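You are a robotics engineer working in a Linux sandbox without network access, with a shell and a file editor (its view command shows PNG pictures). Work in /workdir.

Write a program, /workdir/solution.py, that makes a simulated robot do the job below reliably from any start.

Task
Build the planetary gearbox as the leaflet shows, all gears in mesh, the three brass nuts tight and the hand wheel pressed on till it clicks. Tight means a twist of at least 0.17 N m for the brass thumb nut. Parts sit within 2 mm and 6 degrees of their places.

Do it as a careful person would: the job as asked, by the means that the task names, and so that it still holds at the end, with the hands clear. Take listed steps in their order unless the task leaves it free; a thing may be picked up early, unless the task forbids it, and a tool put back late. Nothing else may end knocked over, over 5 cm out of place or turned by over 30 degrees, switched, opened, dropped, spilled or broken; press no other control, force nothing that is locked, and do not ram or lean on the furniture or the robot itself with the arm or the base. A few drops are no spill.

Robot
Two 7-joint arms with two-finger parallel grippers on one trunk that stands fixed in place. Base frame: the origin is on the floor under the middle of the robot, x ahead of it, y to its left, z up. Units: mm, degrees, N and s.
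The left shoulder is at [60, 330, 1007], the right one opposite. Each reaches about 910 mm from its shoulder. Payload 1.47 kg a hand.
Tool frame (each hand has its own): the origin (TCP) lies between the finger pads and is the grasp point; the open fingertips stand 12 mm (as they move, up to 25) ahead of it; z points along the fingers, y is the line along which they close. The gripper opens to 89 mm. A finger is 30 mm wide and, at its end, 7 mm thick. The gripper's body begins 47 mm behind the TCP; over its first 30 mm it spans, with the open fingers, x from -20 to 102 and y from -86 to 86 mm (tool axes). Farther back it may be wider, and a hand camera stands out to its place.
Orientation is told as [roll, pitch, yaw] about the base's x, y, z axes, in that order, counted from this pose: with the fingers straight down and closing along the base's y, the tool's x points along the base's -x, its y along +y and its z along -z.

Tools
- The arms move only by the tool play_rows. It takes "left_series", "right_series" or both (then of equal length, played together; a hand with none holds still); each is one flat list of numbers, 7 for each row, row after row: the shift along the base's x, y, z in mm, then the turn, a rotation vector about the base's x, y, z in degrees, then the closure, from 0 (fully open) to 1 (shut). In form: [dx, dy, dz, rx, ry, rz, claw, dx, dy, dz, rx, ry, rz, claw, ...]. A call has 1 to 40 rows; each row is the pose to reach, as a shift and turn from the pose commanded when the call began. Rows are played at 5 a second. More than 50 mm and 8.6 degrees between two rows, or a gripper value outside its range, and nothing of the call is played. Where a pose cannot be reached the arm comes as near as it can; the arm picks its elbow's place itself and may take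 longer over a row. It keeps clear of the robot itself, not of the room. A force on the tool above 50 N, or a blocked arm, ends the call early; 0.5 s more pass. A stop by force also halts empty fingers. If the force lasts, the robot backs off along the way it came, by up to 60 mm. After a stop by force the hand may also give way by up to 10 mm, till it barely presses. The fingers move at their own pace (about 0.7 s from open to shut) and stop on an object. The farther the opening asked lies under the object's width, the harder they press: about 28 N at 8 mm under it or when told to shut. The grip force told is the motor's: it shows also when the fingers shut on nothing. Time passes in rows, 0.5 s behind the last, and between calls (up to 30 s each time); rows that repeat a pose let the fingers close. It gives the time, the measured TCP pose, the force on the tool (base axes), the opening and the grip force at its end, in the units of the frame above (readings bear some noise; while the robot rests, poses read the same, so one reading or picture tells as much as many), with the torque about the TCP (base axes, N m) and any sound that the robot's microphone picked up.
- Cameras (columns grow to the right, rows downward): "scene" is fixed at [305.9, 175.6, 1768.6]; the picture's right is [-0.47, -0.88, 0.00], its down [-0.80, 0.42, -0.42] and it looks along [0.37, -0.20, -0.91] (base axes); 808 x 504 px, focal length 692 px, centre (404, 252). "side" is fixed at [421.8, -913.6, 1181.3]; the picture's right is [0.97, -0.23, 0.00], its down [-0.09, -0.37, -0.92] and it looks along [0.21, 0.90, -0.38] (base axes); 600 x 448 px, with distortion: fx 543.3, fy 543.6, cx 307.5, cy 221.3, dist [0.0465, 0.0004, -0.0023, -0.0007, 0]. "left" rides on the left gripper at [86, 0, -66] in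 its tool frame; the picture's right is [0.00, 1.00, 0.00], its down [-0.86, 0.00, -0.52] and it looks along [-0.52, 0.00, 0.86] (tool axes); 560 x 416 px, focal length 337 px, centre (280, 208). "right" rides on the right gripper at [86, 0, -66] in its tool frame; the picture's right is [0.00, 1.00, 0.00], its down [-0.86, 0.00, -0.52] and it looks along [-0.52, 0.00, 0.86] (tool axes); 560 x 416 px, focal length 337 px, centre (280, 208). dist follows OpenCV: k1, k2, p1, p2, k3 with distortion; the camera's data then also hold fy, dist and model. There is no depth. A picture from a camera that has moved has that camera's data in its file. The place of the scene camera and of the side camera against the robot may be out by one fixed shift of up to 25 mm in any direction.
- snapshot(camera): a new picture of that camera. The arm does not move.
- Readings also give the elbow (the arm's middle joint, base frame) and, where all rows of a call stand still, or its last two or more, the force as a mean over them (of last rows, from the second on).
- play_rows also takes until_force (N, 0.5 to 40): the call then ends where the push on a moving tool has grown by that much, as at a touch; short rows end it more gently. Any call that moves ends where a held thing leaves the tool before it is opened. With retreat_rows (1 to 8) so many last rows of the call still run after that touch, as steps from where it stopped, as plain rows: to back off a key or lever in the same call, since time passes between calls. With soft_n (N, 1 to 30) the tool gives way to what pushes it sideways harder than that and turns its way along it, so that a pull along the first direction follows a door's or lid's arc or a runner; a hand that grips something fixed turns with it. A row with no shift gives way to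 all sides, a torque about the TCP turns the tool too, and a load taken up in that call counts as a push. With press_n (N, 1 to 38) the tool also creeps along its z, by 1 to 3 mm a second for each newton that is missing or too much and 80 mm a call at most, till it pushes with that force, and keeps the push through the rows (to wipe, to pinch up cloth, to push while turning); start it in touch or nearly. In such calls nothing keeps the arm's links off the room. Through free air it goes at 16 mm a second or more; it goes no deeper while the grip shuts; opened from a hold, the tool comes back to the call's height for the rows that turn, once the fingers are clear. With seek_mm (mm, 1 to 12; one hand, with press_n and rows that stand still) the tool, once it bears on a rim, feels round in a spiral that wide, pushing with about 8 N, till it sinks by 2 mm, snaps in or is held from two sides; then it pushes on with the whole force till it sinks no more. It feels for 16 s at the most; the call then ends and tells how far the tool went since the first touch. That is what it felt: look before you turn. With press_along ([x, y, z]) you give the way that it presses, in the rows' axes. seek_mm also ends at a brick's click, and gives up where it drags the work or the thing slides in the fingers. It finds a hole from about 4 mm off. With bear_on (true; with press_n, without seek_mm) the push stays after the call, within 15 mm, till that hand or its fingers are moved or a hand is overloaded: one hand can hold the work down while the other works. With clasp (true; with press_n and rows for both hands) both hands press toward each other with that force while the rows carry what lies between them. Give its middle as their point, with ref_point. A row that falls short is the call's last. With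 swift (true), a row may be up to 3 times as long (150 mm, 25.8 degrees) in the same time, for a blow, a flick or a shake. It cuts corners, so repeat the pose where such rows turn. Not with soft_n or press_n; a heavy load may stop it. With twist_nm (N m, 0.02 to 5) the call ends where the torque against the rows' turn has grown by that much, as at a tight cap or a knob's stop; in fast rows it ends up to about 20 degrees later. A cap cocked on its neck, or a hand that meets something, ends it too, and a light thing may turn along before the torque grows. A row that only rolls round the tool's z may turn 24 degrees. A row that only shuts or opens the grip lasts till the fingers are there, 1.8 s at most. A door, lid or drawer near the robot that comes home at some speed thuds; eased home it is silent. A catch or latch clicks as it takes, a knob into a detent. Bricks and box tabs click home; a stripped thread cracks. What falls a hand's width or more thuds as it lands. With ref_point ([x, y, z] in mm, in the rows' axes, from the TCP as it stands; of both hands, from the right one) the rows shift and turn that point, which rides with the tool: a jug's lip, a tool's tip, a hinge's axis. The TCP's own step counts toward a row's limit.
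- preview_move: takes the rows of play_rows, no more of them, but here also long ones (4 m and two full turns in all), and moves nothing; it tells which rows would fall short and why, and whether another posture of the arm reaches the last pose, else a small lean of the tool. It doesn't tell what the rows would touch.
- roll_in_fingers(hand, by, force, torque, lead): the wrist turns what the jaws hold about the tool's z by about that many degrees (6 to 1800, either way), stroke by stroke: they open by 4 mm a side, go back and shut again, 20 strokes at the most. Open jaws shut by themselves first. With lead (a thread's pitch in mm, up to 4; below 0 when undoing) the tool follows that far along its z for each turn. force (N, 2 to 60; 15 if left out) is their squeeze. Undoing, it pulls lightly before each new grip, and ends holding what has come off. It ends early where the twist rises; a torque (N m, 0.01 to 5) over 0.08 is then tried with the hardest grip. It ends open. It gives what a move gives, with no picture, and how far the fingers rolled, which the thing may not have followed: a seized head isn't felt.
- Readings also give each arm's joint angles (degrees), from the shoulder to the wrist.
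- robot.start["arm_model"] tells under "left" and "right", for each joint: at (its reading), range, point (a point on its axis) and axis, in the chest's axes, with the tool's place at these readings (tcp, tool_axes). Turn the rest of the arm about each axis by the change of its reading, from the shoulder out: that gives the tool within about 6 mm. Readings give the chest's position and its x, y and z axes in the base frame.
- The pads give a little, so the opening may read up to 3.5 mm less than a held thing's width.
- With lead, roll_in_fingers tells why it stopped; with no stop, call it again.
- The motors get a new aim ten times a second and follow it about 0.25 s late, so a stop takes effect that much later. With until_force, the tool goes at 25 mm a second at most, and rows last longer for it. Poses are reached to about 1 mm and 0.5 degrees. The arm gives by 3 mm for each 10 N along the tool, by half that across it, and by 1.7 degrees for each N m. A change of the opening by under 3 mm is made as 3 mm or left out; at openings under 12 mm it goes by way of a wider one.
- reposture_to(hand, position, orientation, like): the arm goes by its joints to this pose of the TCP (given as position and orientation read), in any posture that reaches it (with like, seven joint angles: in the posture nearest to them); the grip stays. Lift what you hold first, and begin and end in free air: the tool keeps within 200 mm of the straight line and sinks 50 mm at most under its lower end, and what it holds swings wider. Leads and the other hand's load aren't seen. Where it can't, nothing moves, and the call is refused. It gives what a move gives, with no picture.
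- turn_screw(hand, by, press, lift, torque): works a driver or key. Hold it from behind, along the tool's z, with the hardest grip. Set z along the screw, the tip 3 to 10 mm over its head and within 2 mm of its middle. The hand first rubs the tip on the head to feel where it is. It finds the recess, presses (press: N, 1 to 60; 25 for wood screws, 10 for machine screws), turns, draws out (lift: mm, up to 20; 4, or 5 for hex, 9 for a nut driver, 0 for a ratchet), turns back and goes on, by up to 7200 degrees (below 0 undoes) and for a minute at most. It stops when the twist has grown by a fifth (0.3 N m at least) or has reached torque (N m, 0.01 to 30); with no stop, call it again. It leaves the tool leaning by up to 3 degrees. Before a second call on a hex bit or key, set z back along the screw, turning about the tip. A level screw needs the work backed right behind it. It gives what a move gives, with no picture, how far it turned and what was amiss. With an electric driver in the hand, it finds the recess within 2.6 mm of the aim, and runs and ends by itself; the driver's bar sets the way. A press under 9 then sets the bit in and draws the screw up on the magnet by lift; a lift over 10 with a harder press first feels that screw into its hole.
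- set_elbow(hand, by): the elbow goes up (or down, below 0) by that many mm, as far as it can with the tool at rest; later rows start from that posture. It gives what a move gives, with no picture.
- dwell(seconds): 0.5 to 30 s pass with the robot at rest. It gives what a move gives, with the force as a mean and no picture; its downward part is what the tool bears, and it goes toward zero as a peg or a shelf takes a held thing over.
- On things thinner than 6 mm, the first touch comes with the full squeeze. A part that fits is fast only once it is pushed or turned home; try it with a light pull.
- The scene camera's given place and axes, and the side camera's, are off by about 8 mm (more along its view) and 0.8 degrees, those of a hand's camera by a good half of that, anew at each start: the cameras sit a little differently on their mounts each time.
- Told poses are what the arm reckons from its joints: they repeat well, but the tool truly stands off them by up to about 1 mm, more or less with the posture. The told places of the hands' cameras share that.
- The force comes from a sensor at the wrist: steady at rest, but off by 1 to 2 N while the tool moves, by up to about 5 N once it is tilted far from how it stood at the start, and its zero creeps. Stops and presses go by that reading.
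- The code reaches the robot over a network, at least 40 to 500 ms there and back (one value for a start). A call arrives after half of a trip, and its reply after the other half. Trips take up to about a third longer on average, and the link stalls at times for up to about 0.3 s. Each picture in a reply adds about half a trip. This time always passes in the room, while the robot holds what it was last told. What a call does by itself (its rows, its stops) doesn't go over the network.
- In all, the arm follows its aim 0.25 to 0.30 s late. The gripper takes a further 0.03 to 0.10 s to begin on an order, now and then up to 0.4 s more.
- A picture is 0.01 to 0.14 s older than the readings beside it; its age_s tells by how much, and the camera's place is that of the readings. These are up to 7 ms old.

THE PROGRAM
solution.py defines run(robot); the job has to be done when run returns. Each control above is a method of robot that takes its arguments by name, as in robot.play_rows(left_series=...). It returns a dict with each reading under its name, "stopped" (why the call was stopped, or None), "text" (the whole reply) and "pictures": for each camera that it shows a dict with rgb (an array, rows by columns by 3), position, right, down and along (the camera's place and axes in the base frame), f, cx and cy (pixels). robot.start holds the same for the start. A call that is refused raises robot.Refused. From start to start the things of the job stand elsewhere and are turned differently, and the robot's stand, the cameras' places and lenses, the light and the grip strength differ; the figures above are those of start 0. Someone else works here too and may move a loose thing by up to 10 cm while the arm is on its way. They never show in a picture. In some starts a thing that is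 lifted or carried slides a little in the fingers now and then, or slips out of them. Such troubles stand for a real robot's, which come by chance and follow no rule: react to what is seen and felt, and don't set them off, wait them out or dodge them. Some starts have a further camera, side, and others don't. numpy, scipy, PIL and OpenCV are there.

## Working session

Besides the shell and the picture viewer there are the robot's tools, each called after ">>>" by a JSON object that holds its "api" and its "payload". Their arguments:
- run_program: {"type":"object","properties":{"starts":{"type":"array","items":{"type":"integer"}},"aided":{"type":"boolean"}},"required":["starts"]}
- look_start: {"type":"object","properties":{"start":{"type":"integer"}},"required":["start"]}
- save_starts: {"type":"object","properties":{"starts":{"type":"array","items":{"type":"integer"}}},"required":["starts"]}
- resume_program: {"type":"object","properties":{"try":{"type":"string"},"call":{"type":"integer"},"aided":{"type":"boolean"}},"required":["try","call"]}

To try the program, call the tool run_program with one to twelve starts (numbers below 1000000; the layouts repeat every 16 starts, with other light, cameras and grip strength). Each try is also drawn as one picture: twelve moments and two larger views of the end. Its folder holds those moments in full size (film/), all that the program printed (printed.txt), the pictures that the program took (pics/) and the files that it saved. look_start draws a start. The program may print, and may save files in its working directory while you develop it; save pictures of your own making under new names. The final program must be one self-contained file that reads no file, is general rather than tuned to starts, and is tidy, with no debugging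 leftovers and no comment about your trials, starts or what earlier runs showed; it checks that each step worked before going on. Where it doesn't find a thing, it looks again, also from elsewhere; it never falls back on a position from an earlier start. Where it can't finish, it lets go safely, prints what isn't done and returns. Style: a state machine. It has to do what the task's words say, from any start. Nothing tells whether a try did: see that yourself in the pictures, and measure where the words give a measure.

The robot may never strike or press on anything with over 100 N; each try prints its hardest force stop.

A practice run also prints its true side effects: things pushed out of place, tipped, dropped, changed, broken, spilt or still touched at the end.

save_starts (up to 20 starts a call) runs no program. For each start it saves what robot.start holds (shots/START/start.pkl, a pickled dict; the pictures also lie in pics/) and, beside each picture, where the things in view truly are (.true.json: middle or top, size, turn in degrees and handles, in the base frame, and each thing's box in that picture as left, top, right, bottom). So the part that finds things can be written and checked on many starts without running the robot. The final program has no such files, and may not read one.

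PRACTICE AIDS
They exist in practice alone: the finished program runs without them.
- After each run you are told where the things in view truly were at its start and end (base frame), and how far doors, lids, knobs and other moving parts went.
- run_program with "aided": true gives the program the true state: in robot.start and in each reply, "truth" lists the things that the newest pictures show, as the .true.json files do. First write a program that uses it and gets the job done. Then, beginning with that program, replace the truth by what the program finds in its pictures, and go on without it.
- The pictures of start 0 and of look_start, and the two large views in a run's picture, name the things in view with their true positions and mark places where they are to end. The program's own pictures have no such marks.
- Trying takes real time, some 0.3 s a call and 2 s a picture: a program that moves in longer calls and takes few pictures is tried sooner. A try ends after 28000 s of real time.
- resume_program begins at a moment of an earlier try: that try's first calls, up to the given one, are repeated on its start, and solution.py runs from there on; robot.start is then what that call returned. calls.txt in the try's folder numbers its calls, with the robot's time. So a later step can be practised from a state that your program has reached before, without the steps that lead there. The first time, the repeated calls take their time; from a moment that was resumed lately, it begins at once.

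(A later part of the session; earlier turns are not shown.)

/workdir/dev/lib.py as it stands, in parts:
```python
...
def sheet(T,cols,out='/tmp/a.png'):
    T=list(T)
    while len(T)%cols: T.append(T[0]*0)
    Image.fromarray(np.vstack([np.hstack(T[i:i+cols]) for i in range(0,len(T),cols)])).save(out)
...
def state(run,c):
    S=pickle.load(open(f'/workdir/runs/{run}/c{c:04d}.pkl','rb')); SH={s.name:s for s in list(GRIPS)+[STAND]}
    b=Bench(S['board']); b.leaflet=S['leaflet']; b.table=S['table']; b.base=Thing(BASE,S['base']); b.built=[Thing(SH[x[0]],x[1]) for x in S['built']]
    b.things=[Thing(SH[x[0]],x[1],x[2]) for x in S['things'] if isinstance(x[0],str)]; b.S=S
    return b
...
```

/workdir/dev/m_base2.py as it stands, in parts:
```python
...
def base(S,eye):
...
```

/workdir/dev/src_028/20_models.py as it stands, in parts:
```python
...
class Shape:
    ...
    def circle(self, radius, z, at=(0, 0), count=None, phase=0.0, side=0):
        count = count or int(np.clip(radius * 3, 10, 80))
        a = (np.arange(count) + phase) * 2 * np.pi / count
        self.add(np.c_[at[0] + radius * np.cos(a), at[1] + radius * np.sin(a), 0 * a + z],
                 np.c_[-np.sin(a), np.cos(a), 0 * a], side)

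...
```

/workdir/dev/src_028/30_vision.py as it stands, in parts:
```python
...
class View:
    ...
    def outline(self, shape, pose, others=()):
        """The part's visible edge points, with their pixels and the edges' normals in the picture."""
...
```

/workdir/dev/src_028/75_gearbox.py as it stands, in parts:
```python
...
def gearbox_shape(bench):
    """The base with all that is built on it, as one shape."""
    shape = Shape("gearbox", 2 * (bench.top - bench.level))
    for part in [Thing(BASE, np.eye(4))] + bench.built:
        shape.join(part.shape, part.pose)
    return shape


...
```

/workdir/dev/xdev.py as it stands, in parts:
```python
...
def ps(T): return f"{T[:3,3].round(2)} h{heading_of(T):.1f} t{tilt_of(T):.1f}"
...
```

>>> {"api": "run_program", "payload": {"starts": [80,82,83,84,88,90,91,92,93,94,111]}}

```text
start 80: the program ran to its end; ended at 2096 s after 700 calls; force stops 0; side effects: none; picture: runs/028_start80/film.png
truly, at the start (base frame, mm): gearbox base middle [715.0, -70.0, 796.0], turned -90.0 degrees; large bearing middle [638.0, -250.0, 758.0], turned -6.0 degrees; output carrier middle [812.0, -235.0, 771.0], turned -98.0 degrees; middle carrier middle [775.0, -430.0, 754.0], turned -84.0 degrees; planet gear middle [553.0, 82.0, 759.0], turned -173.0 degrees; planet gear middle [663.0, 179.0, 759.0], turned 100.0 degrees; planet gear middle [530.0, 135.0, 745.0], turned 161.0 degrees; planet gear middle [623.0, 272.0, 745.0], turned -153.0 degrees; planet gear middle [581.0, 228.0, 759.0], turned 10.0 degrees; planet gear middle [604.0, 80.0, 759.0], turned -5.0 degrees; ring gear middle [762.0, 293.0, 756.0], turned -24.0 degrees; ring gear middle [750.0, 129.0, 763.0], turned -1.0 degrees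; input sun gear middle [602.0, -23.0, 778.0], turned 128.0 degrees; gearbox cover middle [785.0, -328.0, 761.0], turned -90.0 degrees; small bearing middle [748.0, -192.0, 757.0], turned -41.0 degrees; shaft spacer middle [658.0, -204.0, 759.0], turned -68.0 degrees
truly, at the end (base frame, mm): gearbox base middle [615.0, -23.0, 796.0], turned -89.0 degrees; large bearing middle [615.0, -23.0, 787.0], turned -17.0 degrees; output carrier middle [615.0, -23.0, 790.0], turned 0.0 degrees; middle carrier middle [616.0, -23.0, 811.0], turned 1.0 degrees; planet gear middle [637.0, -23.0, 802.0], turned 133.0 degrees; planet gear middle [605.0, -4.0, 820.0], turned 77.0 degrees; planet gear middle [605.0, -4.0, 802.0], turned 107.0 degrees; planet gear middle [605.0, -41.0, 820.0], turned -16.0 degrees; planet gear middle [637.0, -22.0, 820.0], turned 14.0 degrees; planet gear middle [605.0, -41.0, 802.0], turned -16.0 degrees; ring gear middle [612.0, -17.0, 818.0], turned 31.0 degrees; ring gear middle [612.0, -18.0, 799.0], turned 31.0 degrees; input sun gear middle [616.0, -22.0, 839.0], turned 121.0 degrees; gearbox cover middle [622.0, -22.0, 834.0], turned -89.0 degrees; small bearing middle [616.0, -22.0, 839.0], turned -17.0 degrees; shaft spacer middle [616.0, -22.0, 848.0], turned -52.0 degrees
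The gearbox is built.

start 82: the program ran to its end; ended at 2328 s after 695 calls; force stops 1, the hardest at 50 N; side effects: none; picture: runs/028_start82/film.png
truly, at the start (base frame, mm): gearbox base middle [715.0, 30.0, 796.0], turned -90.0 degrees; large bearing middle [542.0, 176.0, 753.0], turned -52.0 degrees; output carrier middle [811.0, -193.0, 771.0], turned 100.0 degrees; middle carrier middle [625.0, -209.0, 768.0], turned -10.0 degrees; planet gear middle [610.0, 46.0, 759.0], turned 48.0 degrees; planet gear middle [785.0, 377.0, 745.0], turned 174.0 degrees; planet gear middle [655.0, 214.0, 759.0], turned -116.0 degrees; planet gear middle [583.0, 397.0, 745.0], turned -142.0 degrees; planet gear middle [528.0, 242.0, 745.0], turned 172.0 degrees; planet gear middle [604.0, 180.0, 759.0], turned -5.0 degrees; ring gear middle [783.0, 292.0, 763.0], turned -90.0 degrees; ring gear middle [783.0, 167.0, 763.0], turned -90.0 degrees; input sun gear middle [747.0, -172.0, 778.0], turned 95.0 degrees; gearbox cover middle [756.0, -313.0, 757.0], turned -177.0 degrees; small bearing middle [524.0, -78.0, 743.0], turned 177.0 degrees; shaft spacer middle [680.0, -93.0, 759.0], turned 109.0 degrees
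truly, at the end (base frame, mm): gearbox base middle [634.0, 36.0, 796.0], turned -91.0 degrees; large bearing middle [635.0, 36.0, 787.0], turned 13.0 degrees; output carrier middle [635.0, 36.0, 790.0], turned 119.0 degrees; middle carrier middle [634.0, 36.0, 811.0], turned -1.0 degrees; planet gear middle [624.0, 18.0, 802.0], turned 44.0 degrees; planet gear middle [623.0, 18.0, 820.0], turned 15.0 degrees; planet gear middle [656.0, 36.0, 802.0], turned -106.0 degrees; planet gear middle [656.0, 36.0, 820.0], turned -136.0 degrees; planet gear middle [624.0, 55.0, 820.0], turned 133.0 degrees; planet gear middle [624.0, 55.0, 802.0], turned -17.0 degrees; ring gear middle [641.0, 36.0, 818.0], turned -92.0 degrees; ring gear middle [641.0, 36.0, 799.0], turned -91.0 degrees; input sun gear middle [634.0, 36.0, 839.0], turned 118.0 degrees; gearbox cover middle [631.0, 31.0, 834.0], turned 149.0 degrees; small bearing middle [634.0, 36.0, 839.0], turned 179.0 degrees; shaft spacer middle [634.0, 36.0, 848.0], turned 124.0 degrees
The gearbox is built.

start 83: the program ran to its end; ended at 211 s after 97 calls; force stops 0; side effects: none; picture: runs/028_start83/film.png
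truly, at the start (base frame, mm): gearbox base middle [715.0, -120.0, 796.0], turned -90.0 degrees; large bearing middle [680.0, -256.0, 758.0], turned -137.0 degrees; output carrier middle [806.0, -285.0, 771.0], turned -134.0 degrees; middle carrier middle [722.0, -487.0, 754.0], turned 69.0 degrees; planet gear middle [755.0, 227.0, 745.0], turned 114.0 degrees; planet gear middle [702.0, 102.0, 759.0], turned -59.0 degrees; planet gear middle [811.0, -187.0, 759.0], turned 142.0 degrees; planet gear middle [615.0, 230.0, 745.0], turned 68.0 degrees; planet gear middle [549.0, 243.0, 745.0], turned -55.0 degrees; planet gear middle [604.0, 30.0, 759.0], turned -5.0 degrees; ring gear middle [783.0, 142.0, 763.0], turned -90.0 degrees; ring gear middle [783.0, 17.0, 763.0], turned -90.0 degrees; input sun gear middle [617.0, -273.0, 778.0], turned -147.0 degrees; gearbox cover middle [785.0, -378.0, 761.0], turned -90.0 degrees; small bearing middle [532.0, -267.0, 743.0], turned 144.0 degrees; shaft spacer middle [531.0, -308.0, 745.0], turned 31.0 degrees
truly, at the end (base frame, mm): gearbox base middle [714.0, -120.0, 796.0], turned -91.0 degrees; large bearing middle [680.0, -256.0, 758.0], turned -137.0 degrees; output carrier middle [806.0, -285.0, 771.0], turned -134.0 degrees; middle carrier middle [722.0, -487.0, 754.0], turned 69.0 degrees; planet gear middle [755.0, 227.0, 745.0], turned 114.0 degrees; planet gear middle [702.0, 102.0, 759.0], turned -59.0 degrees; planet gear middle [811.0, -187.0, 759.0], turned 142.0 degrees; planet gear middle [615.0, 230.0, 745.0], turned 68.0 degrees; planet gear middle [549.0, 243.0, 745.0], turned -55.0 degrees; planet gear middle [604.0, 30.0, 759.0], turned -5.0 degrees; ring gear middle [783.0, 142.0, 763.0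], turned -90.0 degrees; ring gear middle [783.0, 17.0, 763.0], turned -90.0 degrees; input sun gear middle [617.0, -273.0, 778.0], turned -147.0 degrees; gearbox cover middle [785.0, -378.0, 761.0], turned -90.0 degrees; small bearing middle [532.0, -267.0, 743.0], turned 144.0 degrees; shaft spacer middle [531.0, -308.0, 745.0], turned 31.0 degrees
shift_base: the right arm did not get through
recover: the gearbox does not show as it should
recover: the gearbox does not show as it should
recover: the gearbox does not show as it should
recover: the gearbox does not show as it should
recover: the gearbox does not show as it should
recover: the gearbox does not show as it should
recover: the gearbox does not show as it should
recover: the gearbox does not show as it should
Not done: the large bearing is not fitted; the output carrier is not fitted; the planet is not fitted; the planet is not fitted; the planet is not fitted; the ring is not fitted; the middle carrier is not fitted; the planet is not fitted; the planet is not fitted; the planet is not fitted; the ring is not fitted; the input sun is not fitted; the cover is not fitted; the small bearing is not fitted; the nut is not fitted; the nut is not fitted; the nut is not fitted; the spacer is not fitted; the hand wheel is not fitted

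start 84: the program ran to its end; ended at 2304 s after 690 calls; force stops 0; side effects: none; picture: runs/028_start84/film.png
truly, at the start (base frame, mm): gearbox base middle [715.0, -170.0, 796.0], turned -90.0 degrees; large bearing middle [600.0, -85.0, 758.0], turned -90.0 degrees; output carrier middle [557.0, -480.0, 771.0], turned 158.0 degrees; middle carrier middle [686.0, -278.0, 768.0], turned -85.0 degrees; planet gear middle [668.0, 110.0, 759.0], turned -90.0 degrees; planet gear middle [574.0, 33.0, 759.0], turned 36.0 degrees; planet gear middle [578.0, -128.0, 759.0], turned -178.0 degrees; planet gear middle [569.0, 94.0, 759.0], turned -23.0 degrees; planet gear middle [586.0, 177.0, 745.0], turned -166.0 degrees; planet gear middle [604.0, -20.0, 759.0], turned -5.0 degrees; ring gear middle [767.0, 129.0, 763.0], turned 144.0 degrees; ring gear middle [795.0, -26.0, 763.0], turned -2.0 degrees; input sun gear middle [624.0, -298.0, 778.0], turned -46.0 degrees; gearbox cover middle [794.0, -470.0, 761.0], turned 1.0 degrees; small bearing middle [636.0, -377.0, 757.0], turned -149.0 degrees; shaft spacer middle [843.0, -225.0, 759.0], turned -176.0 degrees
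truly, at the end (base frame, mm): gearbox base middle [624.0, -67.0, 796.0], turned -89.0 degrees; large bearing middle [624.0, -67.0, 787.0], turned -120.0 degrees; output carrier middle [624.0, -66.0, 790.0], turned -119.0 degrees; middle carrier middle [624.0, -67.0, 811.0], turned -120.0 degrees; planet gear middle [613.0, -49.0, 820.0], turned -105.0 degrees; planet gear middle [613.0, -85.0, 802.0], turned 15.0 degrees; planet gear middle [645.0, -67.0, 802.0], turned -164.0 degrees; planet gear middle [613.0, -48.0, 802.0], turned -44.0 degrees; planet gear middle [613.0, -86.0, 820.0], turned 166.0 degrees; planet gear middle [646.0, -67.0, 820.0], turned -46.0 degrees; ring gear middle [620.0, -72.0, 799.0], turned 151.0 degrees; ring gear middle [621.0, -62.0, 818.0], turned 31.0 degrees; input sun gear middle [623.0, -67.0, 839.0], turned -29.0 degrees; gearbox cover middle [620.0, -62.0, 834.0], turned 30.0 degrees; small bearing middle [623.0, -67.0, 839.0], turned -120.0 degrees; shaft spacer middle [623.0, -67.0, 848.0], turned -162.0 degrees
move_part: the planet is not in the hand
The gearbox is built.

start 88: the program ran to its end; ended at 2145 s after 662 calls; force stops 0; side effects: none; picture: runs/028_start88/film.png
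truly, at the start (base frame, mm): gearbox base middle [715.0, -70.0, 796.0], turned -90.0 degrees; large bearing middle [527.0, 157.0, 744.0], turned 13.0 degrees; output carrier middle [678.0, -198.0, 771.0], turned 93.0 degrees; middle carrier middle [752.0, -286.0, 768.0], turned -91.0 degrees; planet gear middle [819.0, -49.0, 759.0], turned -85.0 degrees; planet gear middle [764.0, 167.0, 759.0], turned -81.0 degrees; planet gear middle [616.0, -27.0, 759.0], turned -175.0 degrees; planet gear middle [574.0, 298.0, 745.0], turned 126.0 degrees; planet gear middle [541.0, 224.0, 752.0], turned -51.0 degrees; planet gear middle [604.0, 80.0, 759.0], turned -5.0 degrees; ring gear middle [750.0, 291.0, 757.0], turned -9.0 degrees; ring gear middle [783.0, 67.0, 763.0], turned -90.0 degrees; input sun gear middle [619.0, -105.0, 778.0], turned -15.0 degrees; gearbox cover middle [760.0, -407.0, 758.0], turned -25.0 degrees; small bearing middle [541.0, -103.0, 750.0], turned 48.0 degrees; shaft spacer middle [588.0, 135.0, 759.0], turned 64.0 degrees
truly, at the end (base frame, mm): gearbox base middle [623.0, -18.0, 796.0], turned -91.0 degrees; large bearing middle [623.0, -18.0, 787.0], turned -31.0 degrees; output carrier middle [624.0, -18.0, 790.0], turned 119.0 degrees; middle carrier middle [624.0, -18.0, 811.0], turned -120.0 degrees; planet gear middle [613.0, 1.0, 802.0], turned -167.0 degrees; planet gear middle [613.0, 0.0, 820.0], turned -136.0 degrees; planet gear middle [645.0, -19.0, 802.0], turned 75.0 degrees; planet gear middle [645.0, -18.0, 820.0], turned 131.0 degrees; planet gear middle [613.0, -37.0, 820.0], turned 46.0 degrees; planet gear middle [613.0, -37.0, 802.0], turned -18.0 degrees; ring gear middle [620.0, -13.0, 818.0], turned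 29.0 degrees; ring gear middle [630.0, -18.0, 799.0], turned -91.0 degrees; input sun gear middle [623.0, -18.0, 839.0], turned -29.0 degrees; gearbox cover middle [629.0, -18.0, 834.0], turned -91.0 degrees; small bearing middle [623.0, -18.0, 839.0], turned 71.0 degrees; shaft spacer middle [623.0, -18.0, 848.0], turned 41.0 degrees
The gearbox is built.

start 90: the program ran to its end; ended at 2531 s after 724 calls; force stops 0; side effects: none; picture: runs/028_start90/film.png
truly, at the start (base frame, mm): gearbox base middle [715.0, 30.0, 796.0], turned -90.0 degrees; large bearing middle [529.0, 120.0, 744.0], turned -115.0 degrees; output carrier middle [812.0, -79.0, 771.0], turned -93.0 degrees; middle carrier middle [718.0, -121.0, 768.0], turned 73.0 degrees; planet gear middle [551.0, 229.0, 759.0], turned -150.0 degrees; planet gear middle [668.0, 248.0, 759.0], turned -73.0 degrees; planet gear middle [668.0, 186.0, 759.0], turned -56.0 degrees; planet gear middle [593.0, 383.0, 745.0], turned 166.0 degrees; planet gear middle [619.0, 329.0, 759.0], turned -58.0 degrees; planet gear middle [604.0, 180.0, 759.0], turned -5.0 degrees; ring gear middle [749.0, 345.0, 763.0], turned -38.0 degrees; ring gear middle [783.0, 167.0, 763.0], turned -90.0 degrees; input sun gear middle [625.0, 91.0, 778.0], turned -128.0 degrees; gearbox cover middle [771.0, -229.0, 761.0], turned -99.0 degrees; small bearing middle [539.0, -21.0, 743.0], turned 96.0 degrees; shaft spacer middle [646.0, -242.0, 759.0], turned -93.0 degrees
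truly, at the end (base frame, mm): gearbox base middle [615.0, 17.0, 796.0], turned -90.0 degrees; large bearing middle [615.0, 17.0, 787.0], turned -114.0 degrees; output carrier middle [615.0, 17.0, 790.0], turned -1.0 degrees; middle carrier middle [615.0, 17.0, 811.0], turned 121.0 degrees; planet gear middle [604.0, -1.0, 802.0], turned 105.0 degrees; planet gear middle [604.0, 36.0, 820.0], turned -107.0 degrees; planet gear middle [637.0, 17.0, 802.0], turned -46.0 degrees; planet gear middle [605.0, -1.0, 820.0], turned 42.0 degrees; planet gear middle [637.0, 18.0, 820.0], turned -43.0 degrees; planet gear middle [604.0, 36.0, 802.0], turned -16.0 degrees; ring gear middle [622.0, 18.0, 818.0], turned -90.0 degrees; ring gear middle [622.0, 17.0, 799.0], turned -90.0 degrees; input sun gear middle [615.0, 17.0, 839.0], turned -119.0 degrees; gearbox cover middle [622.0, 18.0, 834.0], turned -90.0 degrees; small bearing middle [615.0, 18.0, 839.0], turned 132.0 degrees; shaft spacer middle [615.0, 17.0, 848.0], turned -98.0 degrees
fit_part: the right arm did not get through
The gearbox is built.

start 91: the program ran to its end; ended at 2091 s after 691 calls; force stops 0; side effects: none; picture: runs/028_start91/film.png
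truly, at the start (base frame, mm): gearbox base middle [715.0, -70.0, 796.0], turned -90.0 degrees; large bearing middle [552.0, 109.0, 758.0], turned 40.0 degrees; output carrier middle [683.0, -274.0, 771.0], turned -69.0 degrees; middle carrier middle [592.0, -16.0, 768.0], turned -44.0 degrees; planet gear middle [706.0, 163.0, 759.0], turned 11.0 degrees; planet gear middle [823.0, -19.0, 759.0], turned -112.0 degrees; planet gear middle [631.0, -204.0, 759.0], turned -97.0 degrees; planet gear middle [554.0, 287.0, 745.0], turned -136.0 degrees; planet gear middle [624.0, 290.0, 745.0], turned 92.0 degrees; planet gear middle [604.0, 80.0, 759.0], turned -5.0 degrees; ring gear middle [795.0, 268.0, 760.0], turned -153.0 degrees; ring gear middle [783.0, 67.0, 763.0], turned -90.0 degrees; input sun gear middle [614.0, -412.0, 764.0], turned 2.0 degrees; gearbox cover middle [800.0, -378.0, 761.0], turned -85.0 degrees; small bearing middle [541.0, -147.0, 750.0], turned 55.0 degrees; shaft spacer middle [522.0, 169.0, 745.0], turned 58.0 degrees
truly, at the end (base frame, mm): gearbox base middle [617.0, -36.0, 796.0], turned -91.0 degrees; large bearing middle [617.0, -35.0, 787.0], turned -4.0 degrees; output carrier middle [617.0, -35.0, 790.0], turned 1.0 degrees; middle carrier middle [617.0, -35.0, 811.0], turned 5.0 degrees; planet gear middle [605.0, -17.0, 820.0], turned -28.0 degrees; planet gear middle [638.0, -35.0, 802.0], turned -105.0 degrees; planet gear middle [607.0, -54.0, 802.0], turned -47.0 degrees; planet gear middle [608.0, -55.0, 820.0], turned 93.0 degrees; planet gear middle [638.0, -34.0, 820.0], turned 93.0 degrees; planet gear middle [606.0, -16.0, 802.0], turned -21.0 degrees; ring gear middle [614.0, -41.0, 818.0], turned 149.0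 degrees; ring gear middle [624.0, -35.0, 799.0], turned -91.0 degrees; input sun gear middle [617.0, -36.0, 839.0], turned 51.0 degrees; gearbox cover middle [624.0, -36.0, 834.0], turned -91.0 degrees; small bearing middle [617.0, -36.0, 839.0], turned 24.0 degrees; shaft spacer middle [617.0, -36.0, 848.0], turned 41.0 degrees
The gearbox is built.

start 92: the program ran to its end; ended at 2016 s after 681 calls; force stops 1, the hardest at 50 N; side effects: none; picture: runs/028_start92/film.png
truly, at the start (base frame, mm): gearbox base middle [715.0, -70.0, 796.0], turned -90.0 degrees; large bearing middle [669.0, 123.0, 758.0], turned 180.0 degrees; output carrier middle [788.0, -205.0, 773.0], turned -65.0 degrees; middle carrier middle [695.0, -205.0, 768.0], turned -100.0 degrees; planet gear middle [668.0, 210.0, 759.0], turned -90.0 degrees; planet gear middle [595.0, -91.0, 759.0], turned -139.0 degrees; planet gear middle [543.0, 58.0, 753.0], turned 105.0 degrees; planet gear middle [559.0, 233.0, 759.0], turned 118.0 degrees; planet gear middle [579.0, 298.0, 745.0], turned -162.0 degrees; planet gear middle [604.0, 80.0, 759.0], turned -5.0 degrees; ring gear middle [829.0, 254.0, 759.0], turned -52.0 degrees; ring gear middle [783.0, 67.0, 763.0], turned -90.0 degrees; input sun gear middle [562.0, -287.0, 778.0], turned -148.0 degrees; gearbox cover middle [791.0, -425.0, 755.0], turned -154.0 degrees; small bearing middle [619.0, -135.0, 757.0], turned 73.0 degrees; shaft spacer middle [531.0, 144.0, 745.0], turned -16.0 degrees
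truly, at the end (base frame, mm): gearbox base middle [630.0, -29.0, 796.0], turned -89.0 degrees; large bearing middle [630.0, -28.0, 787.0], turned 136.0 degrees; output carrier middle [630.0, -29.0, 790.0], turned 1.0 degrees; middle carrier middle [630.0, -28.0, 811.0], turned -119.0 degrees; planet gear middle [619.0, -10.0, 820.0], turned -105.0 degrees; planet gear middle [619.0, -47.0, 802.0], turned -104.0 degrees; planet gear middle [651.0, -28.0, 802.0], turned 107.0 degrees; planet gear middle [651.0, -28.0, 820.0], turned 135.0 degrees; planet gear middle [619.0, -47.0, 820.0], turned 76.0 degrees; planet gear middle [619.0, -10.0, 802.0], turned -15.0 degrees; ring gear middle [636.0, -28.0, 818.0], turned -89.0 degrees; ring gear middle [636.0, -28.0, 799.0], turned -89.0 degrees; input sun gear middle [630.0, -28.0, 839.0], turned -119.0 degrees; gearbox cover middle [636.0, -28.0, 834.0], turned -89.0 degrees; small bearing middle [630.0, -28.0, 839.0], turned 122.0 degrees; shaft spacer middle [630.0, -28.0, 848.0], turned -58.0 degrees
fetch: the middle carrier is no longer where it was
The gearbox is built.

start 93: the program ran to its end; ended at 2203 s after 716 calls; force stops 0; side effects: none; picture: runs/028_start93/film.png
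truly, at the start (base frame, mm): gearbox base middle [715.0, 30.0, 796.0], turned -90.0 degrees; large bearing middle [600.0, 115.0, 758.0], turned -90.0 degrees; output carrier middle [788.0, -105.0, 773.0], turned -65.0 degrees; middle carrier middle [695.0, -105.0, 768.0], turned -100.0 degrees; planet gear middle [543.0, 169.0, 753.0], turned 64.0 degrees; planet gear middle [538.0, 117.0, 752.0], turned -88.0 degrees; planet gear middle [668.0, 186.0, 759.0], turned -56.0 degrees; planet gear middle [658.0, 243.0, 759.0], turned -154.0 degrees; planet gear middle [638.0, 357.0, 753.0], turned 26.0 degrees; planet gear middle [604.0, 180.0, 759.0], turned -5.0 degrees; ring gear middle [819.0, 370.0, 760.0], turned -122.0 degrees; ring gear middle [789.0, 205.0, 763.0], turned -111.0 degrees; input sun gear middle [578.0, -283.0, 778.0], turned 103.0 degrees; gearbox cover middle [752.0, -268.0, 761.0], turned 90.0 degrees; small bearing middle [536.0, 11.0, 743.0], turned -115.0 degrees; shaft spacer middle [618.0, -9.0, 759.0], turned 176.0 degrees
truly, at the end (base frame, mm): gearbox base middle [635.0, 66.0, 796.0], turned -90.0 degrees; large bearing middle [635.0, 66.0, 787.0], turned -107.0 degrees; output carrier middle [635.0, 67.0, 790.0], turned 0.0 degrees; middle carrier middle [635.0, 67.0, 811.0], turned -120.0 degrees; planet gear middle [624.0, 86.0, 820.0], turned 136.0 degrees; planet gear middle [624.0, 49.0, 820.0], turned -46.0 degrees; planet gear middle [656.0, 67.0, 802.0], turned -47.0 degrees; planet gear middle [624.0, 48.0, 802.0], turned -75.0 degrees; planet gear middle [657.0, 67.0, 820.0], turned 135.0 degrees; planet gear middle [624.0, 86.0, 802.0], turned -13.0 degrees; ring gear middle [631.0, 61.0, 818.0], turned 150.0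 degrees; ring gear middle [641.0, 67.0, 799.0], turned -90.0 degrees; input sun gear middle [635.0, 68.0, 839.0], turned 120.0 degrees; gearbox cover middle [631.0, 61.0, 834.0], turned 150.0 degrees; small bearing middle [634.0, 67.0, 839.0], turned 30.0 degrees; shaft spacer middle [634.0, 68.0, 848.0], turned -139.0 degrees
The gearbox is built.

start 94: the program ran to its end; ended at 1209 s after 490 calls; force stops 0; side effects: none; picture: runs/028_start94/film.png
truly, at the start (base frame, mm): gearbox base middle [702.0, -67.0, 796.0], turned -89.0 degrees; large bearing middle [637.0, 135.0, 758.0], turned 101.0 degrees; output carrier middle [777.0, -201.0, 773.0], turned -64.0 degrees; middle carrier middle [653.0, -193.0, 768.0], turned 75.0 degrees; planet gear middle [683.0, 204.0, 759.0], turned 103.0 degrees; planet gear middle [518.0, -98.0, 745.0], turned 104.0 degrees; planet gear middle [526.0, 25.0, 752.0], turned -54.0 degrees; planet gear middle [554.0, 230.0, 759.0], turned 160.0 degrees; planet gear middle [583.0, 296.0, 745.0], turned -162.0 degrees; planet gear middle [588.0, 81.0, 759.0], turned -4.0 degrees; ring gear middle [843.0, 237.0, 760.0], turned 57.0 degrees; ring gear middle [767.0, 71.0, 763.0], turned -89.0 degrees; input sun gear middle [860.0, -319.0, 764.0], turned 122.0 degrees; gearbox cover middle [762.0, -387.0, 761.0], turned -67.0 degrees; small bearing middle [522.0, 98.0, 743.0], turned -13.0 degrees; shaft spacer middle [660.0, 82.0, 759.0], turned -73.0 degrees
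truly, at the end (base frame, mm): gearbox base middle [622.0, -46.0, 796.0], turned -89.0 degrees; large bearing middle [622.0, -45.0, 787.0], turned 57.0 degrees; output carrier middle [622.0, -46.0, 790.0], turned 1.0 degrees; middle carrier middle [622.0, -45.0, 811.0], turned 121.0 degrees; planet gear middle [611.0, -27.0, 820.0], turned 77.0 degrees; planet gear middle [611.0, -27.0, 802.0], turned -134.0 degrees; planet gear middle [612.0, -65.0, 802.0], turned -14.0 degrees; planet gear middle [612.0, -64.0, 820.0], turned 72.0 degrees; planet gear middle [644.0, -45.0, 820.0], turned -165.0 degrees; planet gear middle [644.0, -45.0, 802.0], turned -43.0 degrees; ring gear middle [618.0, -40.0, 818.0], turned 31.0 degrees; ring gear middle [628.0, -45.0, 799.0], turned -89.0 degrees; input sun gear middle [623.0, -46.0, 839.0], turned -176.0 degrees; gearbox cover middle [620.0, -42.0, 846.0], turned 39.0 degrees; small bearing middle [522.0, 98.0, 743.0], turned -13.0 degrees; shaft spacer middle [660.0, 82.0, 759.0], turned -73.0 degrees
fit_part: the right arm did not get through
recover: the gearbox does not show as it should
recover: the gearbox does not show as it should
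recover: the gearbox does not show as it should
recover: the gearbox does not show as it should
recover: the gearbox does not show as it should
recover: the gearbox does not show as it should
recover: the gearbox does not show as it should
recover: the gearbox does not show as it should
Not done: the cover is not fitted; the small bearing is not fitted; the nut is not fitted; the nut is not fitted; the nut is not fitted; the spacer is not fitted; the hand wheel is not fitted

start 111: the program ran to its end; ended at 2194 s after 745 calls; force stops 1, the hardest at 50 N; side effects: none; picture: runs/028_start111/film.png
truly, at the start (base frame, mm): gearbox base middle [715.0, -170.0, 796.0], turned -90.0 degrees; large bearing middle [539.0, -161.0, 752.0], turned 103.0 degrees; output carrier middle [726.0, -276.0, 771.0], turned -4.0 degrees; middle carrier middle [564.0, -271.0, 768.0], turned 100.0 degrees; planet gear middle [687.0, 81.0, 759.0], turned 128.0 degrees; planet gear middle [776.0, 190.0, 745.0], turned 3.0 degrees; planet gear middle [702.0, 18.0, 759.0], turned 43.0 degrees; planet gear middle [594.0, 134.0, 759.0], turned -154.0 degrees; planet gear middle [637.0, 173.0, 745.0], turned 4.0 degrees; planet gear middle [604.0, -20.0, 759.0], turned -5.0 degrees; ring gear middle [783.0, 92.0, 763.0], turned -90.0 degrees; ring gear middle [783.0, -33.0, 763.0], turned -90.0 degrees; input sun gear middle [666.0, -447.0, 778.0], turned -42.0 degrees; gearbox cover middle [794.0, -486.0, 761.0], turned -148.0 degrees; small bearing middle [538.0, -97.0, 743.0], turned -6.0 degrees; shaft spacer middle [799.0, -129.0, 759.0], turned 157.0 degrees
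truly, at the end (base frame, mm): gearbox base middle [648.0, -129.0, 796.0], turned -89.0 degrees; large bearing middle [648.0, -129.0, 787.0], turned 41.0 degrees; output carrier middle [648.0, -129.0, 790.0], turned 1.0 degrees; middle carrier middle [648.0, -129.0, 811.0], turned 121.0 degrees; planet gear middle [637.0, -111.0, 802.0], turned 73.0 degrees; planet gear middle [670.0, -129.0, 820.0], turned -44.0 degrees; planet gear middle [670.0, -129.0, 802.0], turned 46.0 degrees; planet gear middle [638.0, -148.0, 820.0], turned -166.0 degrees; planet gear middle [637.0, -111.0, 820.0], turned 16.0 degrees; planet gear middle [638.0, -148.0, 802.0], turned -11.0 degrees; ring gear middle [654.0, -129.0, 818.0], turned -89.0 degrees; ring gear middle [646.0, -124.0, 799.0], turned 31.0 degrees; input sun gear middle [649.0, -129.0, 839.0], turned 1.0 degrees; gearbox cover middle [655.0, -129.0, 834.0], turned -90.0 degrees; small bearing middle [649.0, -129.0, 839.0], turned -162.0 degrees; shaft spacer middle [649.0, -129.0, 848.0], turned 144.0 degrees
The gearbox is built.
```

```bash
cd /workdir/runs; for d in 028_start*; do echo "== $d $(grep -h 'TIGHT' $d/log.txt | tr -d '\n') $(grep -o 'WHEEL foot [0-9.]*' $d/log.txt)"; done; cut -c1-260 028_start83/log.txt | head -34; echo; n=$(grep -n "TROUBLE fit_part" 028_start94/log.txt | cut -d: -f1); sed -n "$((n-16)),$((n+10))p" 028_start94/log.txt | cut -c1-260; ls 028_start83/v*.pkl | tail -1; ls 028_start94/v*.pkl | tail -1
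```

```text
== 028_start111   TIGHT (1736.0, True)  TIGHT (1740.0, True)  TIGHT (1713.0, True) WHEEL foot 100.8
== 028_start80   TIGHT (1772.0, True)  TIGHT (1719.0, True)  TIGHT (1687.0, True) WHEEL foot 100.4
== 028_start82   TIGHT (1736.0, True)  TIGHT (1687.0, True)  TIGHT (1728.0, True) WHEEL foot 100.8
== 028_start83  
== 028_start84   TIGHT (1790.0, True)  TIGHT (1688.0, True)  TIGHT (1703.0, True) WHEEL foot 100.9
== 028_start88   TIGHT (1729.0, True)  TIGHT (1671.0, True)  TIGHT (1687.0, True) WHEEL foot 101.2
== 028_start90   TIGHT (1744.0, True)  TIGHT (1699.0, True)  TIGHT (1688.0, True) WHEEL foot 100.9
== 028_start91   TIGHT (1782.0, True)  TIGHT (1714.0, True)  TIGHT (1682.0, True) WHEEL foot 101.2
== 028_start92   TIGHT (1745.0, True)  TIGHT (1671.0, True)  TIGHT (1738.0, True) WHEEL foot 101.2
== 028_start93   TIGHT (1708.0, True)  TIGHT (1714.0, True)  TIGHT (1729.0, True) WHEEL foot 100.5
== 028_start94  
  !stop t44.1 p[683.4  10.2 778.9] F[-0.5  0.5  0.4] M[-0.02, 0.0, 0.01] g0.0/22.9 stopped in row 16 (left hand): the force on the tool changed 
       [ 0.2  0.1 15.1]
  clarity left 1.00 level 754.10
  !stop t102.5 p[662.2  -8.9 778. ] F[-0.3 -0.1  0.5] M[-0.01, -0.02, 0.02] g0.0/22.8 stopped in row 15 (right hand): the force on the tool change 
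       [-0.4  0.9 16. ]
  clarity right 0.87 level 753.20
  things riri776,16 riri776,142 ouca804,-284t38 mica720,-487 hawh638,-451t10 nunu638,-388 plpl603,30 plpl702,102 plpl549,243 plpl755,227 nunu807,-90 nunu525,-109 plpl811,-188 plpl615,230 smbe531,-268 coco777,-379 stst787,-256 labe679,-256 insu616,-274 spsp530,
CHECK 50 t120 make_room large bearing
CHECK 50 t120 shift_base large bearing
  grip base right g80.8 F[-0.1  2.   0.1] [-5.24 -0.07 44.8 ] p0.1 r0.1 h0.1
  held0 v22 [-5.49 -0.01 44.72] p-0.2 r-0.1 h0.0 0.70
  !stop t168.6 p[658.3 -85.4 817.5] F[0.  0.1 0.2] M[-0.01, 0.01, 0.0] g70.7/0.1 stopped in row 5 (right hand): the held thing left the tool; 
      stopped in row 5 (right hand): the held thing left the tool; the commanded pose is now the measured one [ 30.6 -18.3   7.5]
TROUBLE shift_base the right arm did not get through [-3, 4]
CHECK 61 t169 recover large bearing
TROUBLE recover the gearbox does not show as it should [-4, 9]
CHECK 65 t174 recover large bearing
TROUBLE recover the gearbox does not show as it should [-4, 9]
CHECK 69 t178 recover large bearing
TROUBLE recover the gearbox does not show as it should [-4, 9]
CHECK 73 t182 recover large bearing
TROUBLE recover the gearbox does not show as it should [-4, 9]
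CHECK 77 t186 recover large bearing
TROUBLE recover the gearbox does not show as it should [-4, 9]
CHECK 81 t190 recover large bearing
TROUBLE recover the gearbox does not show as it should [-4, 9]
CHECK 85 t194 recover large bearing
TROUBLE recover the gearbox does not show as it should [-4, 9]
CHECK 89 t198 recover large bearing
TROUBLE recover the gearbox does not show as it should [-4, 9]
CHECK 93 t202 finish large bearing

  held v140 [-0.44 -0.26 49.85] p0.0 r-0.0 h-15.5 0.57
  box [140] [621.8  -45.36 753.8 ] h1.0 t0.0 0.55
  lowered -0.4 lat [0.4 0.1] mouth [ 0.  -0.6] 0.1 F [0.  0.1 1.6]
CHECK 439 t1101 check input sun
  box [142] [621.76 -45.2  753.33] h0.9 t0.0 0.64
  float v142 [0.8 0.2]h2.3
  SEATED input sun v142 [0.9 0.4 5.7] h0.7 t0.9 s0.65 f0.95 d1.0
  float v142 [0.8 0.2]h2.4
CHECK 443 t1106 choose cover
  inspect cover v144 [ 755.38 -387.42  752.11] h142.5 t14.5
CHECK 447 t1115 fetch cover
  grip cover right g30.8 F[0.  0.1 1.2] [ 0.6   0.05 33.49] p0.1 r-0.4 h-134.8
  held0 v146 [ 0.57  0.13 33.1 ] p1.2 r-0.0 h-135.1 0.53
CHECK 453 t1135 fit_part cover
  !stop t1139.5 p[620.6  -45.   915.71] F[-0.2  0.3  0.8] M[-0.05, -0.04, 0.03] g22.0/0.1 stopped in row 22 (right hand): the held thing left the tool 
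      stopped in row 22 (right hand): the held thing left the tool; the commanded pose is now the measured one [ 0.1  0.5 12. ]
TROUBLE fit_part the right arm did not get through [4, 14]
CHECK 454 t1140 recover cover
TROUBLE recover the gearbox does not show as it should [3, 17]
CHECK 458 t1144 recover cover
TROUBLE recover the gearbox does not show as it should [3, 17]
CHECK 462 t1152 recover cover
TROUBLE recover the gearbox does not show as it should [3, 18]
CHECK 466 t1159 recover cover
TROUBLE recover the gearbox does not show as it should [3, 17]
CHECK 470 t1166 recover cover
TROUBLE recover the gearbox does not show as it should [3, 18]
028_start83/v030.pkl
028_start94/v154.pkl
```

```bash
cd /workdir/dev; cat src/30_vision.py; sed -n 20,80p lib.py
```

```text
# ---------------------------------------------------------------- pictures and edge fitting


def behind_board(board, points, eye):
    """Which points lie beside the board and are hidden from the eye by its edge."""
    top = board[2, 3]
    crossings = points + (eye - points) * (top - points[:, 2:]) / (eye[2] - points[:, 2:])
    inside = (BOARD_HALF - abs(carry(inverse(board), np.array([points, crossings]))[..., :2])).min(-1)
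    return (points[:, 2] < top - 1) & (inside[0] < 2) & (inside[1] > 0)


class View:
    """A picture with its camera's place and the hand that took it. Clarity is the share of edges that it can show."""

    def __init__(self, picture, mount=None, tool=None, gap=0.0, clarity=1.0):
        self.rgb = picture["rgb"]
        self.focal = picture["f"]
        self.centre = vec(picture["cx"] - 0.5, picture["cy"] - 0.5)
        self.size = vec(self.rgb.shape[1], self.rgb.shape[0])
        u, _, vt = np.linalg.svd(np.array([picture["right"], picture["down"], picture["along"]]).T)
        self.told = frame(picture["position"], u @ vt)
        self.tool = tool
        self.gap = gap
        self.clarity = clarity
        self.tone = cv2.GaussianBlur(np.sqrt(self.rgb.astype(np.float32) + 4) * 16, (0, 0), 0.6)
        self.board = self.known = self.on_side = self.wooden = self.woodiness = None
        self.foreground = self.tints = self.likeness = None
        self.remount(np.eye(4) if mount is None else mount)

    def colours(self):
        """The picture as the logarithms of its green, and of the ratios of red and blue to that."""
        logs = cv2.GaussianBlur(np.log(self.rgb.astype(np.float32) + 6), (0, 0), 0.8)
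        return logs[..., 1], logs[..., ::2] - logs[..., 1:2]

    def remount(self, mount):
        pose = self.told @ mount
        self.axes, self.eye = pose[:3, :3], pose[:3, 3]

    def project(self, points):
        local = (points - self.eye) @ self.axes
        return self.focal * local[..., :2] / np.maximum(local[..., 2:], 1.0) + self.centre

    def rays(self, pixels):
        flat = (np.asarray(pixels, float) - self.centre) / self.focal
        return np.concatenate([flat, np.ones_like(flat[..., :1])], -1) @ self.axes.T

    def on_level(self, pixels, z):
        rays = self.rays(pixels)
        return self.eye + rays * (z - self.eye[2]) / rays[..., 2:]

    def pixels(self, step=1):
        return np.stack(np.meshgrid(*(np.arange((step - 1) / 2, n, step) for n in self.size)), -1)

    def lookup(self, image, points):
        """An image's values where the points show; nought outside it."""
        grid = np.clip(self.project(points), -9, 9999).astype(np.float32)
        return cv2.remap(image, grid[..., 0], grid[..., 1], cv2.INTER_LINEAR)

    def scale(self, place):
        """Pixels to a mm at a place."""
        return self.focal / max((place - self.eye) @ self.axes[:, 2], 20)

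    def behind_fingers(self, points, margin=1.0):
        if self.tool is None:
            return np.zeros(len(points), bool)
        to_tool = inverse(self.tool)
        local, eye = carry(to_tool, points), carry(to_tool, self.eye)
        boxes = gripper_boxes(self.gap)[:-1, :, None] + vec(-margin, margin)[:, None, None]
        sight = eye - local
        ends = (boxes - local) / np.where(abs(sight) < 1e-6, 1e-6, sight)
        enter, leave = ends.min(1).max(-1), ends.max(1).min(-1)
        return ((leave > np.maximum(enter, 0)) & (enter < 1)).any(0)

    def shows(self, points, others=()):
        """Which points lie in the picture, hidden neither by the hand nor by other things."""
        pixels = self.project(points)
        seen = (pixels > 3).all(1) & (pixels < self.size - 4).all(1)
        seen &= ~self.behind_fingers(points)
        if self.board is not None:
            seen &= ~behind_board(self.board, points, self.eye)
        for shape, pose in others:
            to_part = inverse(pose)
            seen &= ~shape.hides(carry(to_part, points), carry(to_part, self.eye), margin=0.3)
        return seen

    def outline(self, shape, pose, others=()):
        """The part's visible edge points, with their pixels and the edges' normals in the picture."""
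        eye = carry(inverse(pose), self.eye)
        local, tangents = shape.edges_from(eye)
        points = carry(pose, local)
        seen = ~shape.hides(local, eye) & self.shows(points, others)
        points, tangents = points[seen], tangents[seen] @ pose[:3, :3].T
        pixels = self.project(points)
        along = self.project(points + 0.1 * tangents) - pixels
        normals = along[:, ::-1] * (1, -1) / np.maximum(norm(along, axis=1), 1e-9)[:, None]
        return points, pixels, normals

    def sample(self, pixels):
        grid = pixels.astype(np.float32)
        return cv2.remap(self.tone, grid[..., 0], grid[..., 1], cv2.INTER_CUBIC, borderMode=cv2.BORDER_REPLICATE)

    def nearest_edges(self, pixels, normals, span):
        """For each pixel the offset of the likeliest edge along its normal, and that edge's weight."""
        steps = np.arange(-span - 1, span + 1.01, 0.5)
        profile = self.sample(pixels[:, None] + normals[:, None] * steps[:, None])
        slope = norm(profile[:, 2:] - profile[:, :-2], axis=2) / 1.73
        before, here, after = slope[:, :-2], slope[:, 1:-1], slope[:, 2:]
        peak = (here > before) & (here >= after) & (here > 3)
        offset = steps[2:-2] + 0.25 * (before - after) / np.minimum(before - 2 * here + after, -1e-6)
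        merit = np.where(peak, np.minimum(here, 25) * np.exp(-0.5 * (offset / (0.6 * span)) ** 2), 0)
        rows, best = np.arange(len(pixels)), merit.argmax(1)
        found = merit[rows, best] > 0
        return np.where(found, offset[rows, best], 0), np.where(found, np.minimum(here[rows, best], 20) / 20, 0)

    def pixel_gradient(self, points, normals):
        """How each point's pixel moves along its normal as the point moves in space."""
        local = (points - self.eye) @ self.axes
        depth = local[:, 2:]
        return (self.focal / depth * np.c_[normals, -(normals * local[:, :2]).sum(1)[:, None] / depth]) @ self.axes.T


FREE = vec(30, 30, 30, 60, 60, 60)


def nudged(pose, pivot, basis, step):
    """The pose shifted and turned about a pivot by a step given in the basis' axes."""
    rotation = turn(basis @ step[3:])
    return frame(pivot + basis @ step[:3] + rotation @ (pose[:3, 3] - pivot), rotation @ pose[:3, :3])


def edge_equations(view, shape, pose, others, span):
    """Visible edge points with the rate, offset and weight of each one's pull."""
    points, pixels, normals = view.outline(shape, pose, others)
    if not len(points):
        return points, points, np.zeros(0), np.zeros(0)
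    return (points, view.pixel_gradient(points, normals)) + view.nearest_edges(pixels, normals, span)


def robust_step(rates, offsets, weights, span, slack, drift):
    """Least squares step with far edges played down, held back by a prior."""
    step = np.zeros(len(slack))
    prior = 1 / slack ** 2
    for scale in (0.5 * span, 0.3 * span, 0.2 * span):
        weighted = rates * (weights / (1 + ((offsets - rates @ step) / scale) ** 2))[:, None]
        step = np.linalg.solve(weighted.T @ rates + np.diag(prior), weighted.T @ offsets - prior * drift)
    return step


def fit_with_play(shape, pose, views, slack=FREE, spans=(6, 4, 3, 2, 2), others=(), basis=np.eye(3), play=0.6):
    """Pull a part's pose onto the edges in the views. The slack is its freedom in the basis' axes.

    Each view may be out by some play; the part as each one sees it is returned too.
    """
    count = len(views)
    slack = np.r_[slack, np.full(2 * count, play if count > 1 else 1e-3)]
    drift = np.zeros(len(slack))
    for span in spans:
        pivot, found = shape.middle(pose), []
        for k, view in enumerate(views):
            shift = view.axes[:, :2] @ drift[6 + 2 * k:8 + 2 * k]
            points, rates, offsets, weights = edge_equations(view, shape, shifted(pose, shift), others, span)
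            own = np.kron(np.eye(count)[k], rates @ view.axes[:, :2])
            rates = np.c_[rates @ basis, np.radians(np.cross(points - pivot - shift, rates) @ basis), own]
            found.append((rates, offsets, weights))
        step = robust_step(*(np.concatenate(column) for column in zip(*found)), span, slack, drift)
        pose, drift = nudged(pose, pivot, basis, step[:6]), drift + step
    return pose, [shifted(pose, view.axes[:, :2] @ shift) for view, shift in zip(views, drift[6:].reshape(-1, 2))]


def fit(*args, **options):
    return fit_with_play(*args, **options)[0]


def confirmed(view, shape, pose, others=(), span=2):
    """For each visible edge point of the part, how well the view confirms it, from 0 to 1."""
    _, pixels, normals = view.outline(shape, pose, others)
    if not len(pixels):
        return np.zeros(0)
    offset, weight = view.nearest_edges(pixels, normals, span)
    return np.minimum(1, 3 * weight) * np.exp(-(offset / (0.45 * span)) ** 2) / view.clarity


def support(shape, pose, views, others=(), span=2):
    """The share of the part's visible edges that the views confirm."""
    shares = np.concatenate([confirmed(view, shape, pose, others, span) for view in views])
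    return shares.sum() / max(len(shares), 25)


def sighting_equations(view, pose, pixels):
    """Like edge_equations, but toward the pixels at which the base's points are known to show."""
    points = np.repeat(carry(pose, BASE.points), 2, 0)
    normals = np.tile(np.eye(2), (len(pixels), 1))
    offsets = (pixels - view.project(points[::2])).ravel()
    return points, view.pixel_gradient(points, normals), offsets, np.full(len(points), 0.2)


def calibrate(views, sightings, pose, level_known):
    """Fit the base's pose and the hand camera's true mount together, from the base as seen in each view."""
    slack = vec(30, 30, 0.001 if level_known else 30, 0.001, 0.001, 30, 6, 6, 6, 1, 1, 1)
    shown = [view.project(carry(sighting, BASE.points)) for view, sighting in zip(views, sightings)]
    mount, drift = np.eye(4), np.zeros(12)
    for span in (60, 30, 15, 6, 4, 3, 2, 2, 2):
        found = []
        for view, pixels in zip(views, shown):
            view.remount(mount)
            points, rates, offsets, weights = (sighting_equations(view, pose, pixels) if span > 10
                                               else edge_equations(view, BASE, pose, (), span))
            rates = np.c_[rates, np.radians(np.cross(points - pose[:3, 3], rates)),
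                          -rates @ view.axes, -np.radians(np.cross(points - view.eye, rates) @ view.axes)]
            found.append((rates, offsets, weights))
        step = robust_step(*(np.concatenate(column) for column in zip(*found)), span, slack, drift)
        pose, drift = nudged(pose, pose[:3, 3], np.eye(3), step[:6]), drift + step
        mount = mount @ frame(step[6:9], turn(step[9:]))
    for view in views:
        view.remount(mount)
    return pose, mount
    Image.fromarray(np.vstack([np.hstack(T[i:i+cols]) for i in range(0,len(T),cols)])).save(out)
def truth(i):
    T={}
    for f in glob.glob(f'/workdir/shots/{i%16}/pics/*.true.json'):
        d=json.load(open(f)); d=d if isinstance(d,list) else [x for x in d.values() if isinstance(x,list)][0]
        for t in d: T[(t['name'],tuple(t['centre']))]=t
    return sorted(T.values(),key=lambda t:t['name']!='gearbox base')
NAMES={'gearbox base':BASE,'large bearing':LARGE_BEARING,'output carrier':OUTPUT_CARRIER,'middle carrier':MIDDLE_CARRIER,'planet gear':PLANET,'ring gear':RING,'input sun gear':SUN,'gearbox cover':COVER,'small bearing':SMALL_BEARING,'shaft spacer':SPACER}
def survey(s):
    """bench and views of a saved survey"""
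    d=f'/workdir/runs/014_start{s}'
    if not os.path.exists(d): d=f'/workdir/runs/013_start{s}'
    S=pickle.load(open(d+'/S.pkl','rb')); b=Bench(S['board']); b.leaflet=S['leaflet']; b.base=Thing(BASE,S['right']['base']); V=[]
    b.board[2,3]=b.base.pose[2,3]; b.leaflet[2,3]=b.board[2,3]-14
    if not os.path.exists(d+'/S2.pkl'):
        for side in ('left','right'):
            C=[lv(f'{d}/v{n:03d}.pkl',np.eye(4)) for n in S[side]['cal']]
            for v in C: read(b,v)
            M=[find_base(b,v,b.base.pose[:3,3],45,(-12,0,12),[0]).pose for v in C]; P=b.base.pose
            P,S[side]['mount']=calibrate(C,M,shifted(P,UP*((754 if '013' in d else S[side]['base'][2,3]+2)-P[2,3])),True); b.follow_base(P)
        V=[lv(f'{d}/v{n:03d}.pkl',S[side]['mount']) for side in ('left','right') for n in S[side]['cal']+S[side]['sur']]
        B=fit(BOARD,b.board,V,vec(10,10,.01,.01,.01,2),(10,7,5,3,2))
        pickle.dump((S,B,B@inverse(b.board)@b.leaflet,b.base.pose),open(d+'/S2.pkl','wb'))
    S,b.board,b.leaflet,b.base.pose=pickle.load(open(d+'/S2.pkl','rb'))
    V=[lv(f'{d}/v{n:03d}.pkl',S[side]['mount']) for side in ('left','right') for n in S[side]['cal']+S[side]['sur']]
    U=[v for k,v in enumerate(V) if k%9>4]
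    for v in U: read(b,v)
    b.table=table_around(b,U)
    for v in V: read(b,v)
    return b,V
def state(run,c):
    S=pickle.load(open(f'/workdir/runs/{run}/c{c:04d}.pkl','rb')); SH={s.name:s for s in list(GRIPS)+[STAND]}
    b=Bench(S['board']); b.leaflet=S['leaflet']; b.table=S['table']; b.base=Thing(BASE,S['base']); b.built=[Thing(SH[x[0]],x[1]) for x in S['built']]
    b.things=[Thing(SH[x[0]],x[1],x[2]) for x in S['things'] if isinstance(x[0],str)]; b.S=S
    return b
def rv(run,n): return lv(f'/workdir/runs/{run}/v{n:03d}.pkl')
import re
def loads(run):
    """(shape, held at grip, [view numbers]) from a log"""
    SH={s.name:s for s in GRIPS}; out=[]
    for l in open(f'/workdir/runs/{run}/log.txt'):
        m=re.match(r'\s+grip (.*?) (left|right) g\S+ F\[[^]]*\] \[([-\d\. ]+)\] p([-\d.]+) r([-\d.]+) h([-\d.]+)',l)
        if m:
            p,r,h=map(float,m.groups()[3:]); z=unit(vec(np.tan(np.radians(p)),np.tan(np.radians(r)),-1)); x=vec(np.cos(np.radians(h)),-np.sin(np.radians(h)),0); x=unit(x-z*(x@z))
            out.append((SH[m.group(1)],frame(np.array(m.group(3).split(),float),np.c_[x,np.cross(z,x),z]),[]))
        m=re.match(r'\s+held v(\d+)',l)
        if m and out: out[-1][2].append(int(m.group(1)))
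    return out
class FakeRobot:
    start=pickle.load(open('/workdir/shots/0/start.pkl','rb'))
def arms_of(b):
    A=[Arm(FakeRobot,s) for s in ('left','right')]
    for a,x in zip(A,b.S['arms']): a.mount,a.camera,a.aim,a.opening,a.shoulder,a.trim,a.clarity=(*x,1.0)[:7]
    return A
def inspected(run,n):
    """bench, thing, views of the close look that ended with view n"""
    last=None
    for l in open(f'/workdir/runs/{run}/log.txt'):
        m=re.match(r'CHECK (\d+)',l)
        if m: last=int(m.group(1))
        m=re.match(rf'\s+inspect (.*) v{n} \[([-\d. ]+)\]',l)
```

```bash
cd /workdir/dev; ./py <<'E'
T=[]
for run,c,ns in (('028_start83',65,(23,24)),('028_start94',458,(147,148))):
    b=state(run,c); print(ps(b.base.pose))
    for n in ns:
        v=rv(run,n); im=v.rgb.copy()
        for q in v.outline(gearbox_shape(b),b.base.pose)[1]: cv2.circle(im,(int(q[0]),int(q[1])),0,(255,0,255),-1)
        T.append(im if n==ns[0] else v.rgb)
sheet(T,2)
E
```

```text
[652.96 -85.42 753.2 ] h-0.6 t0.0
[621.76 -45.2  753.33] h0.9 t0.0
```

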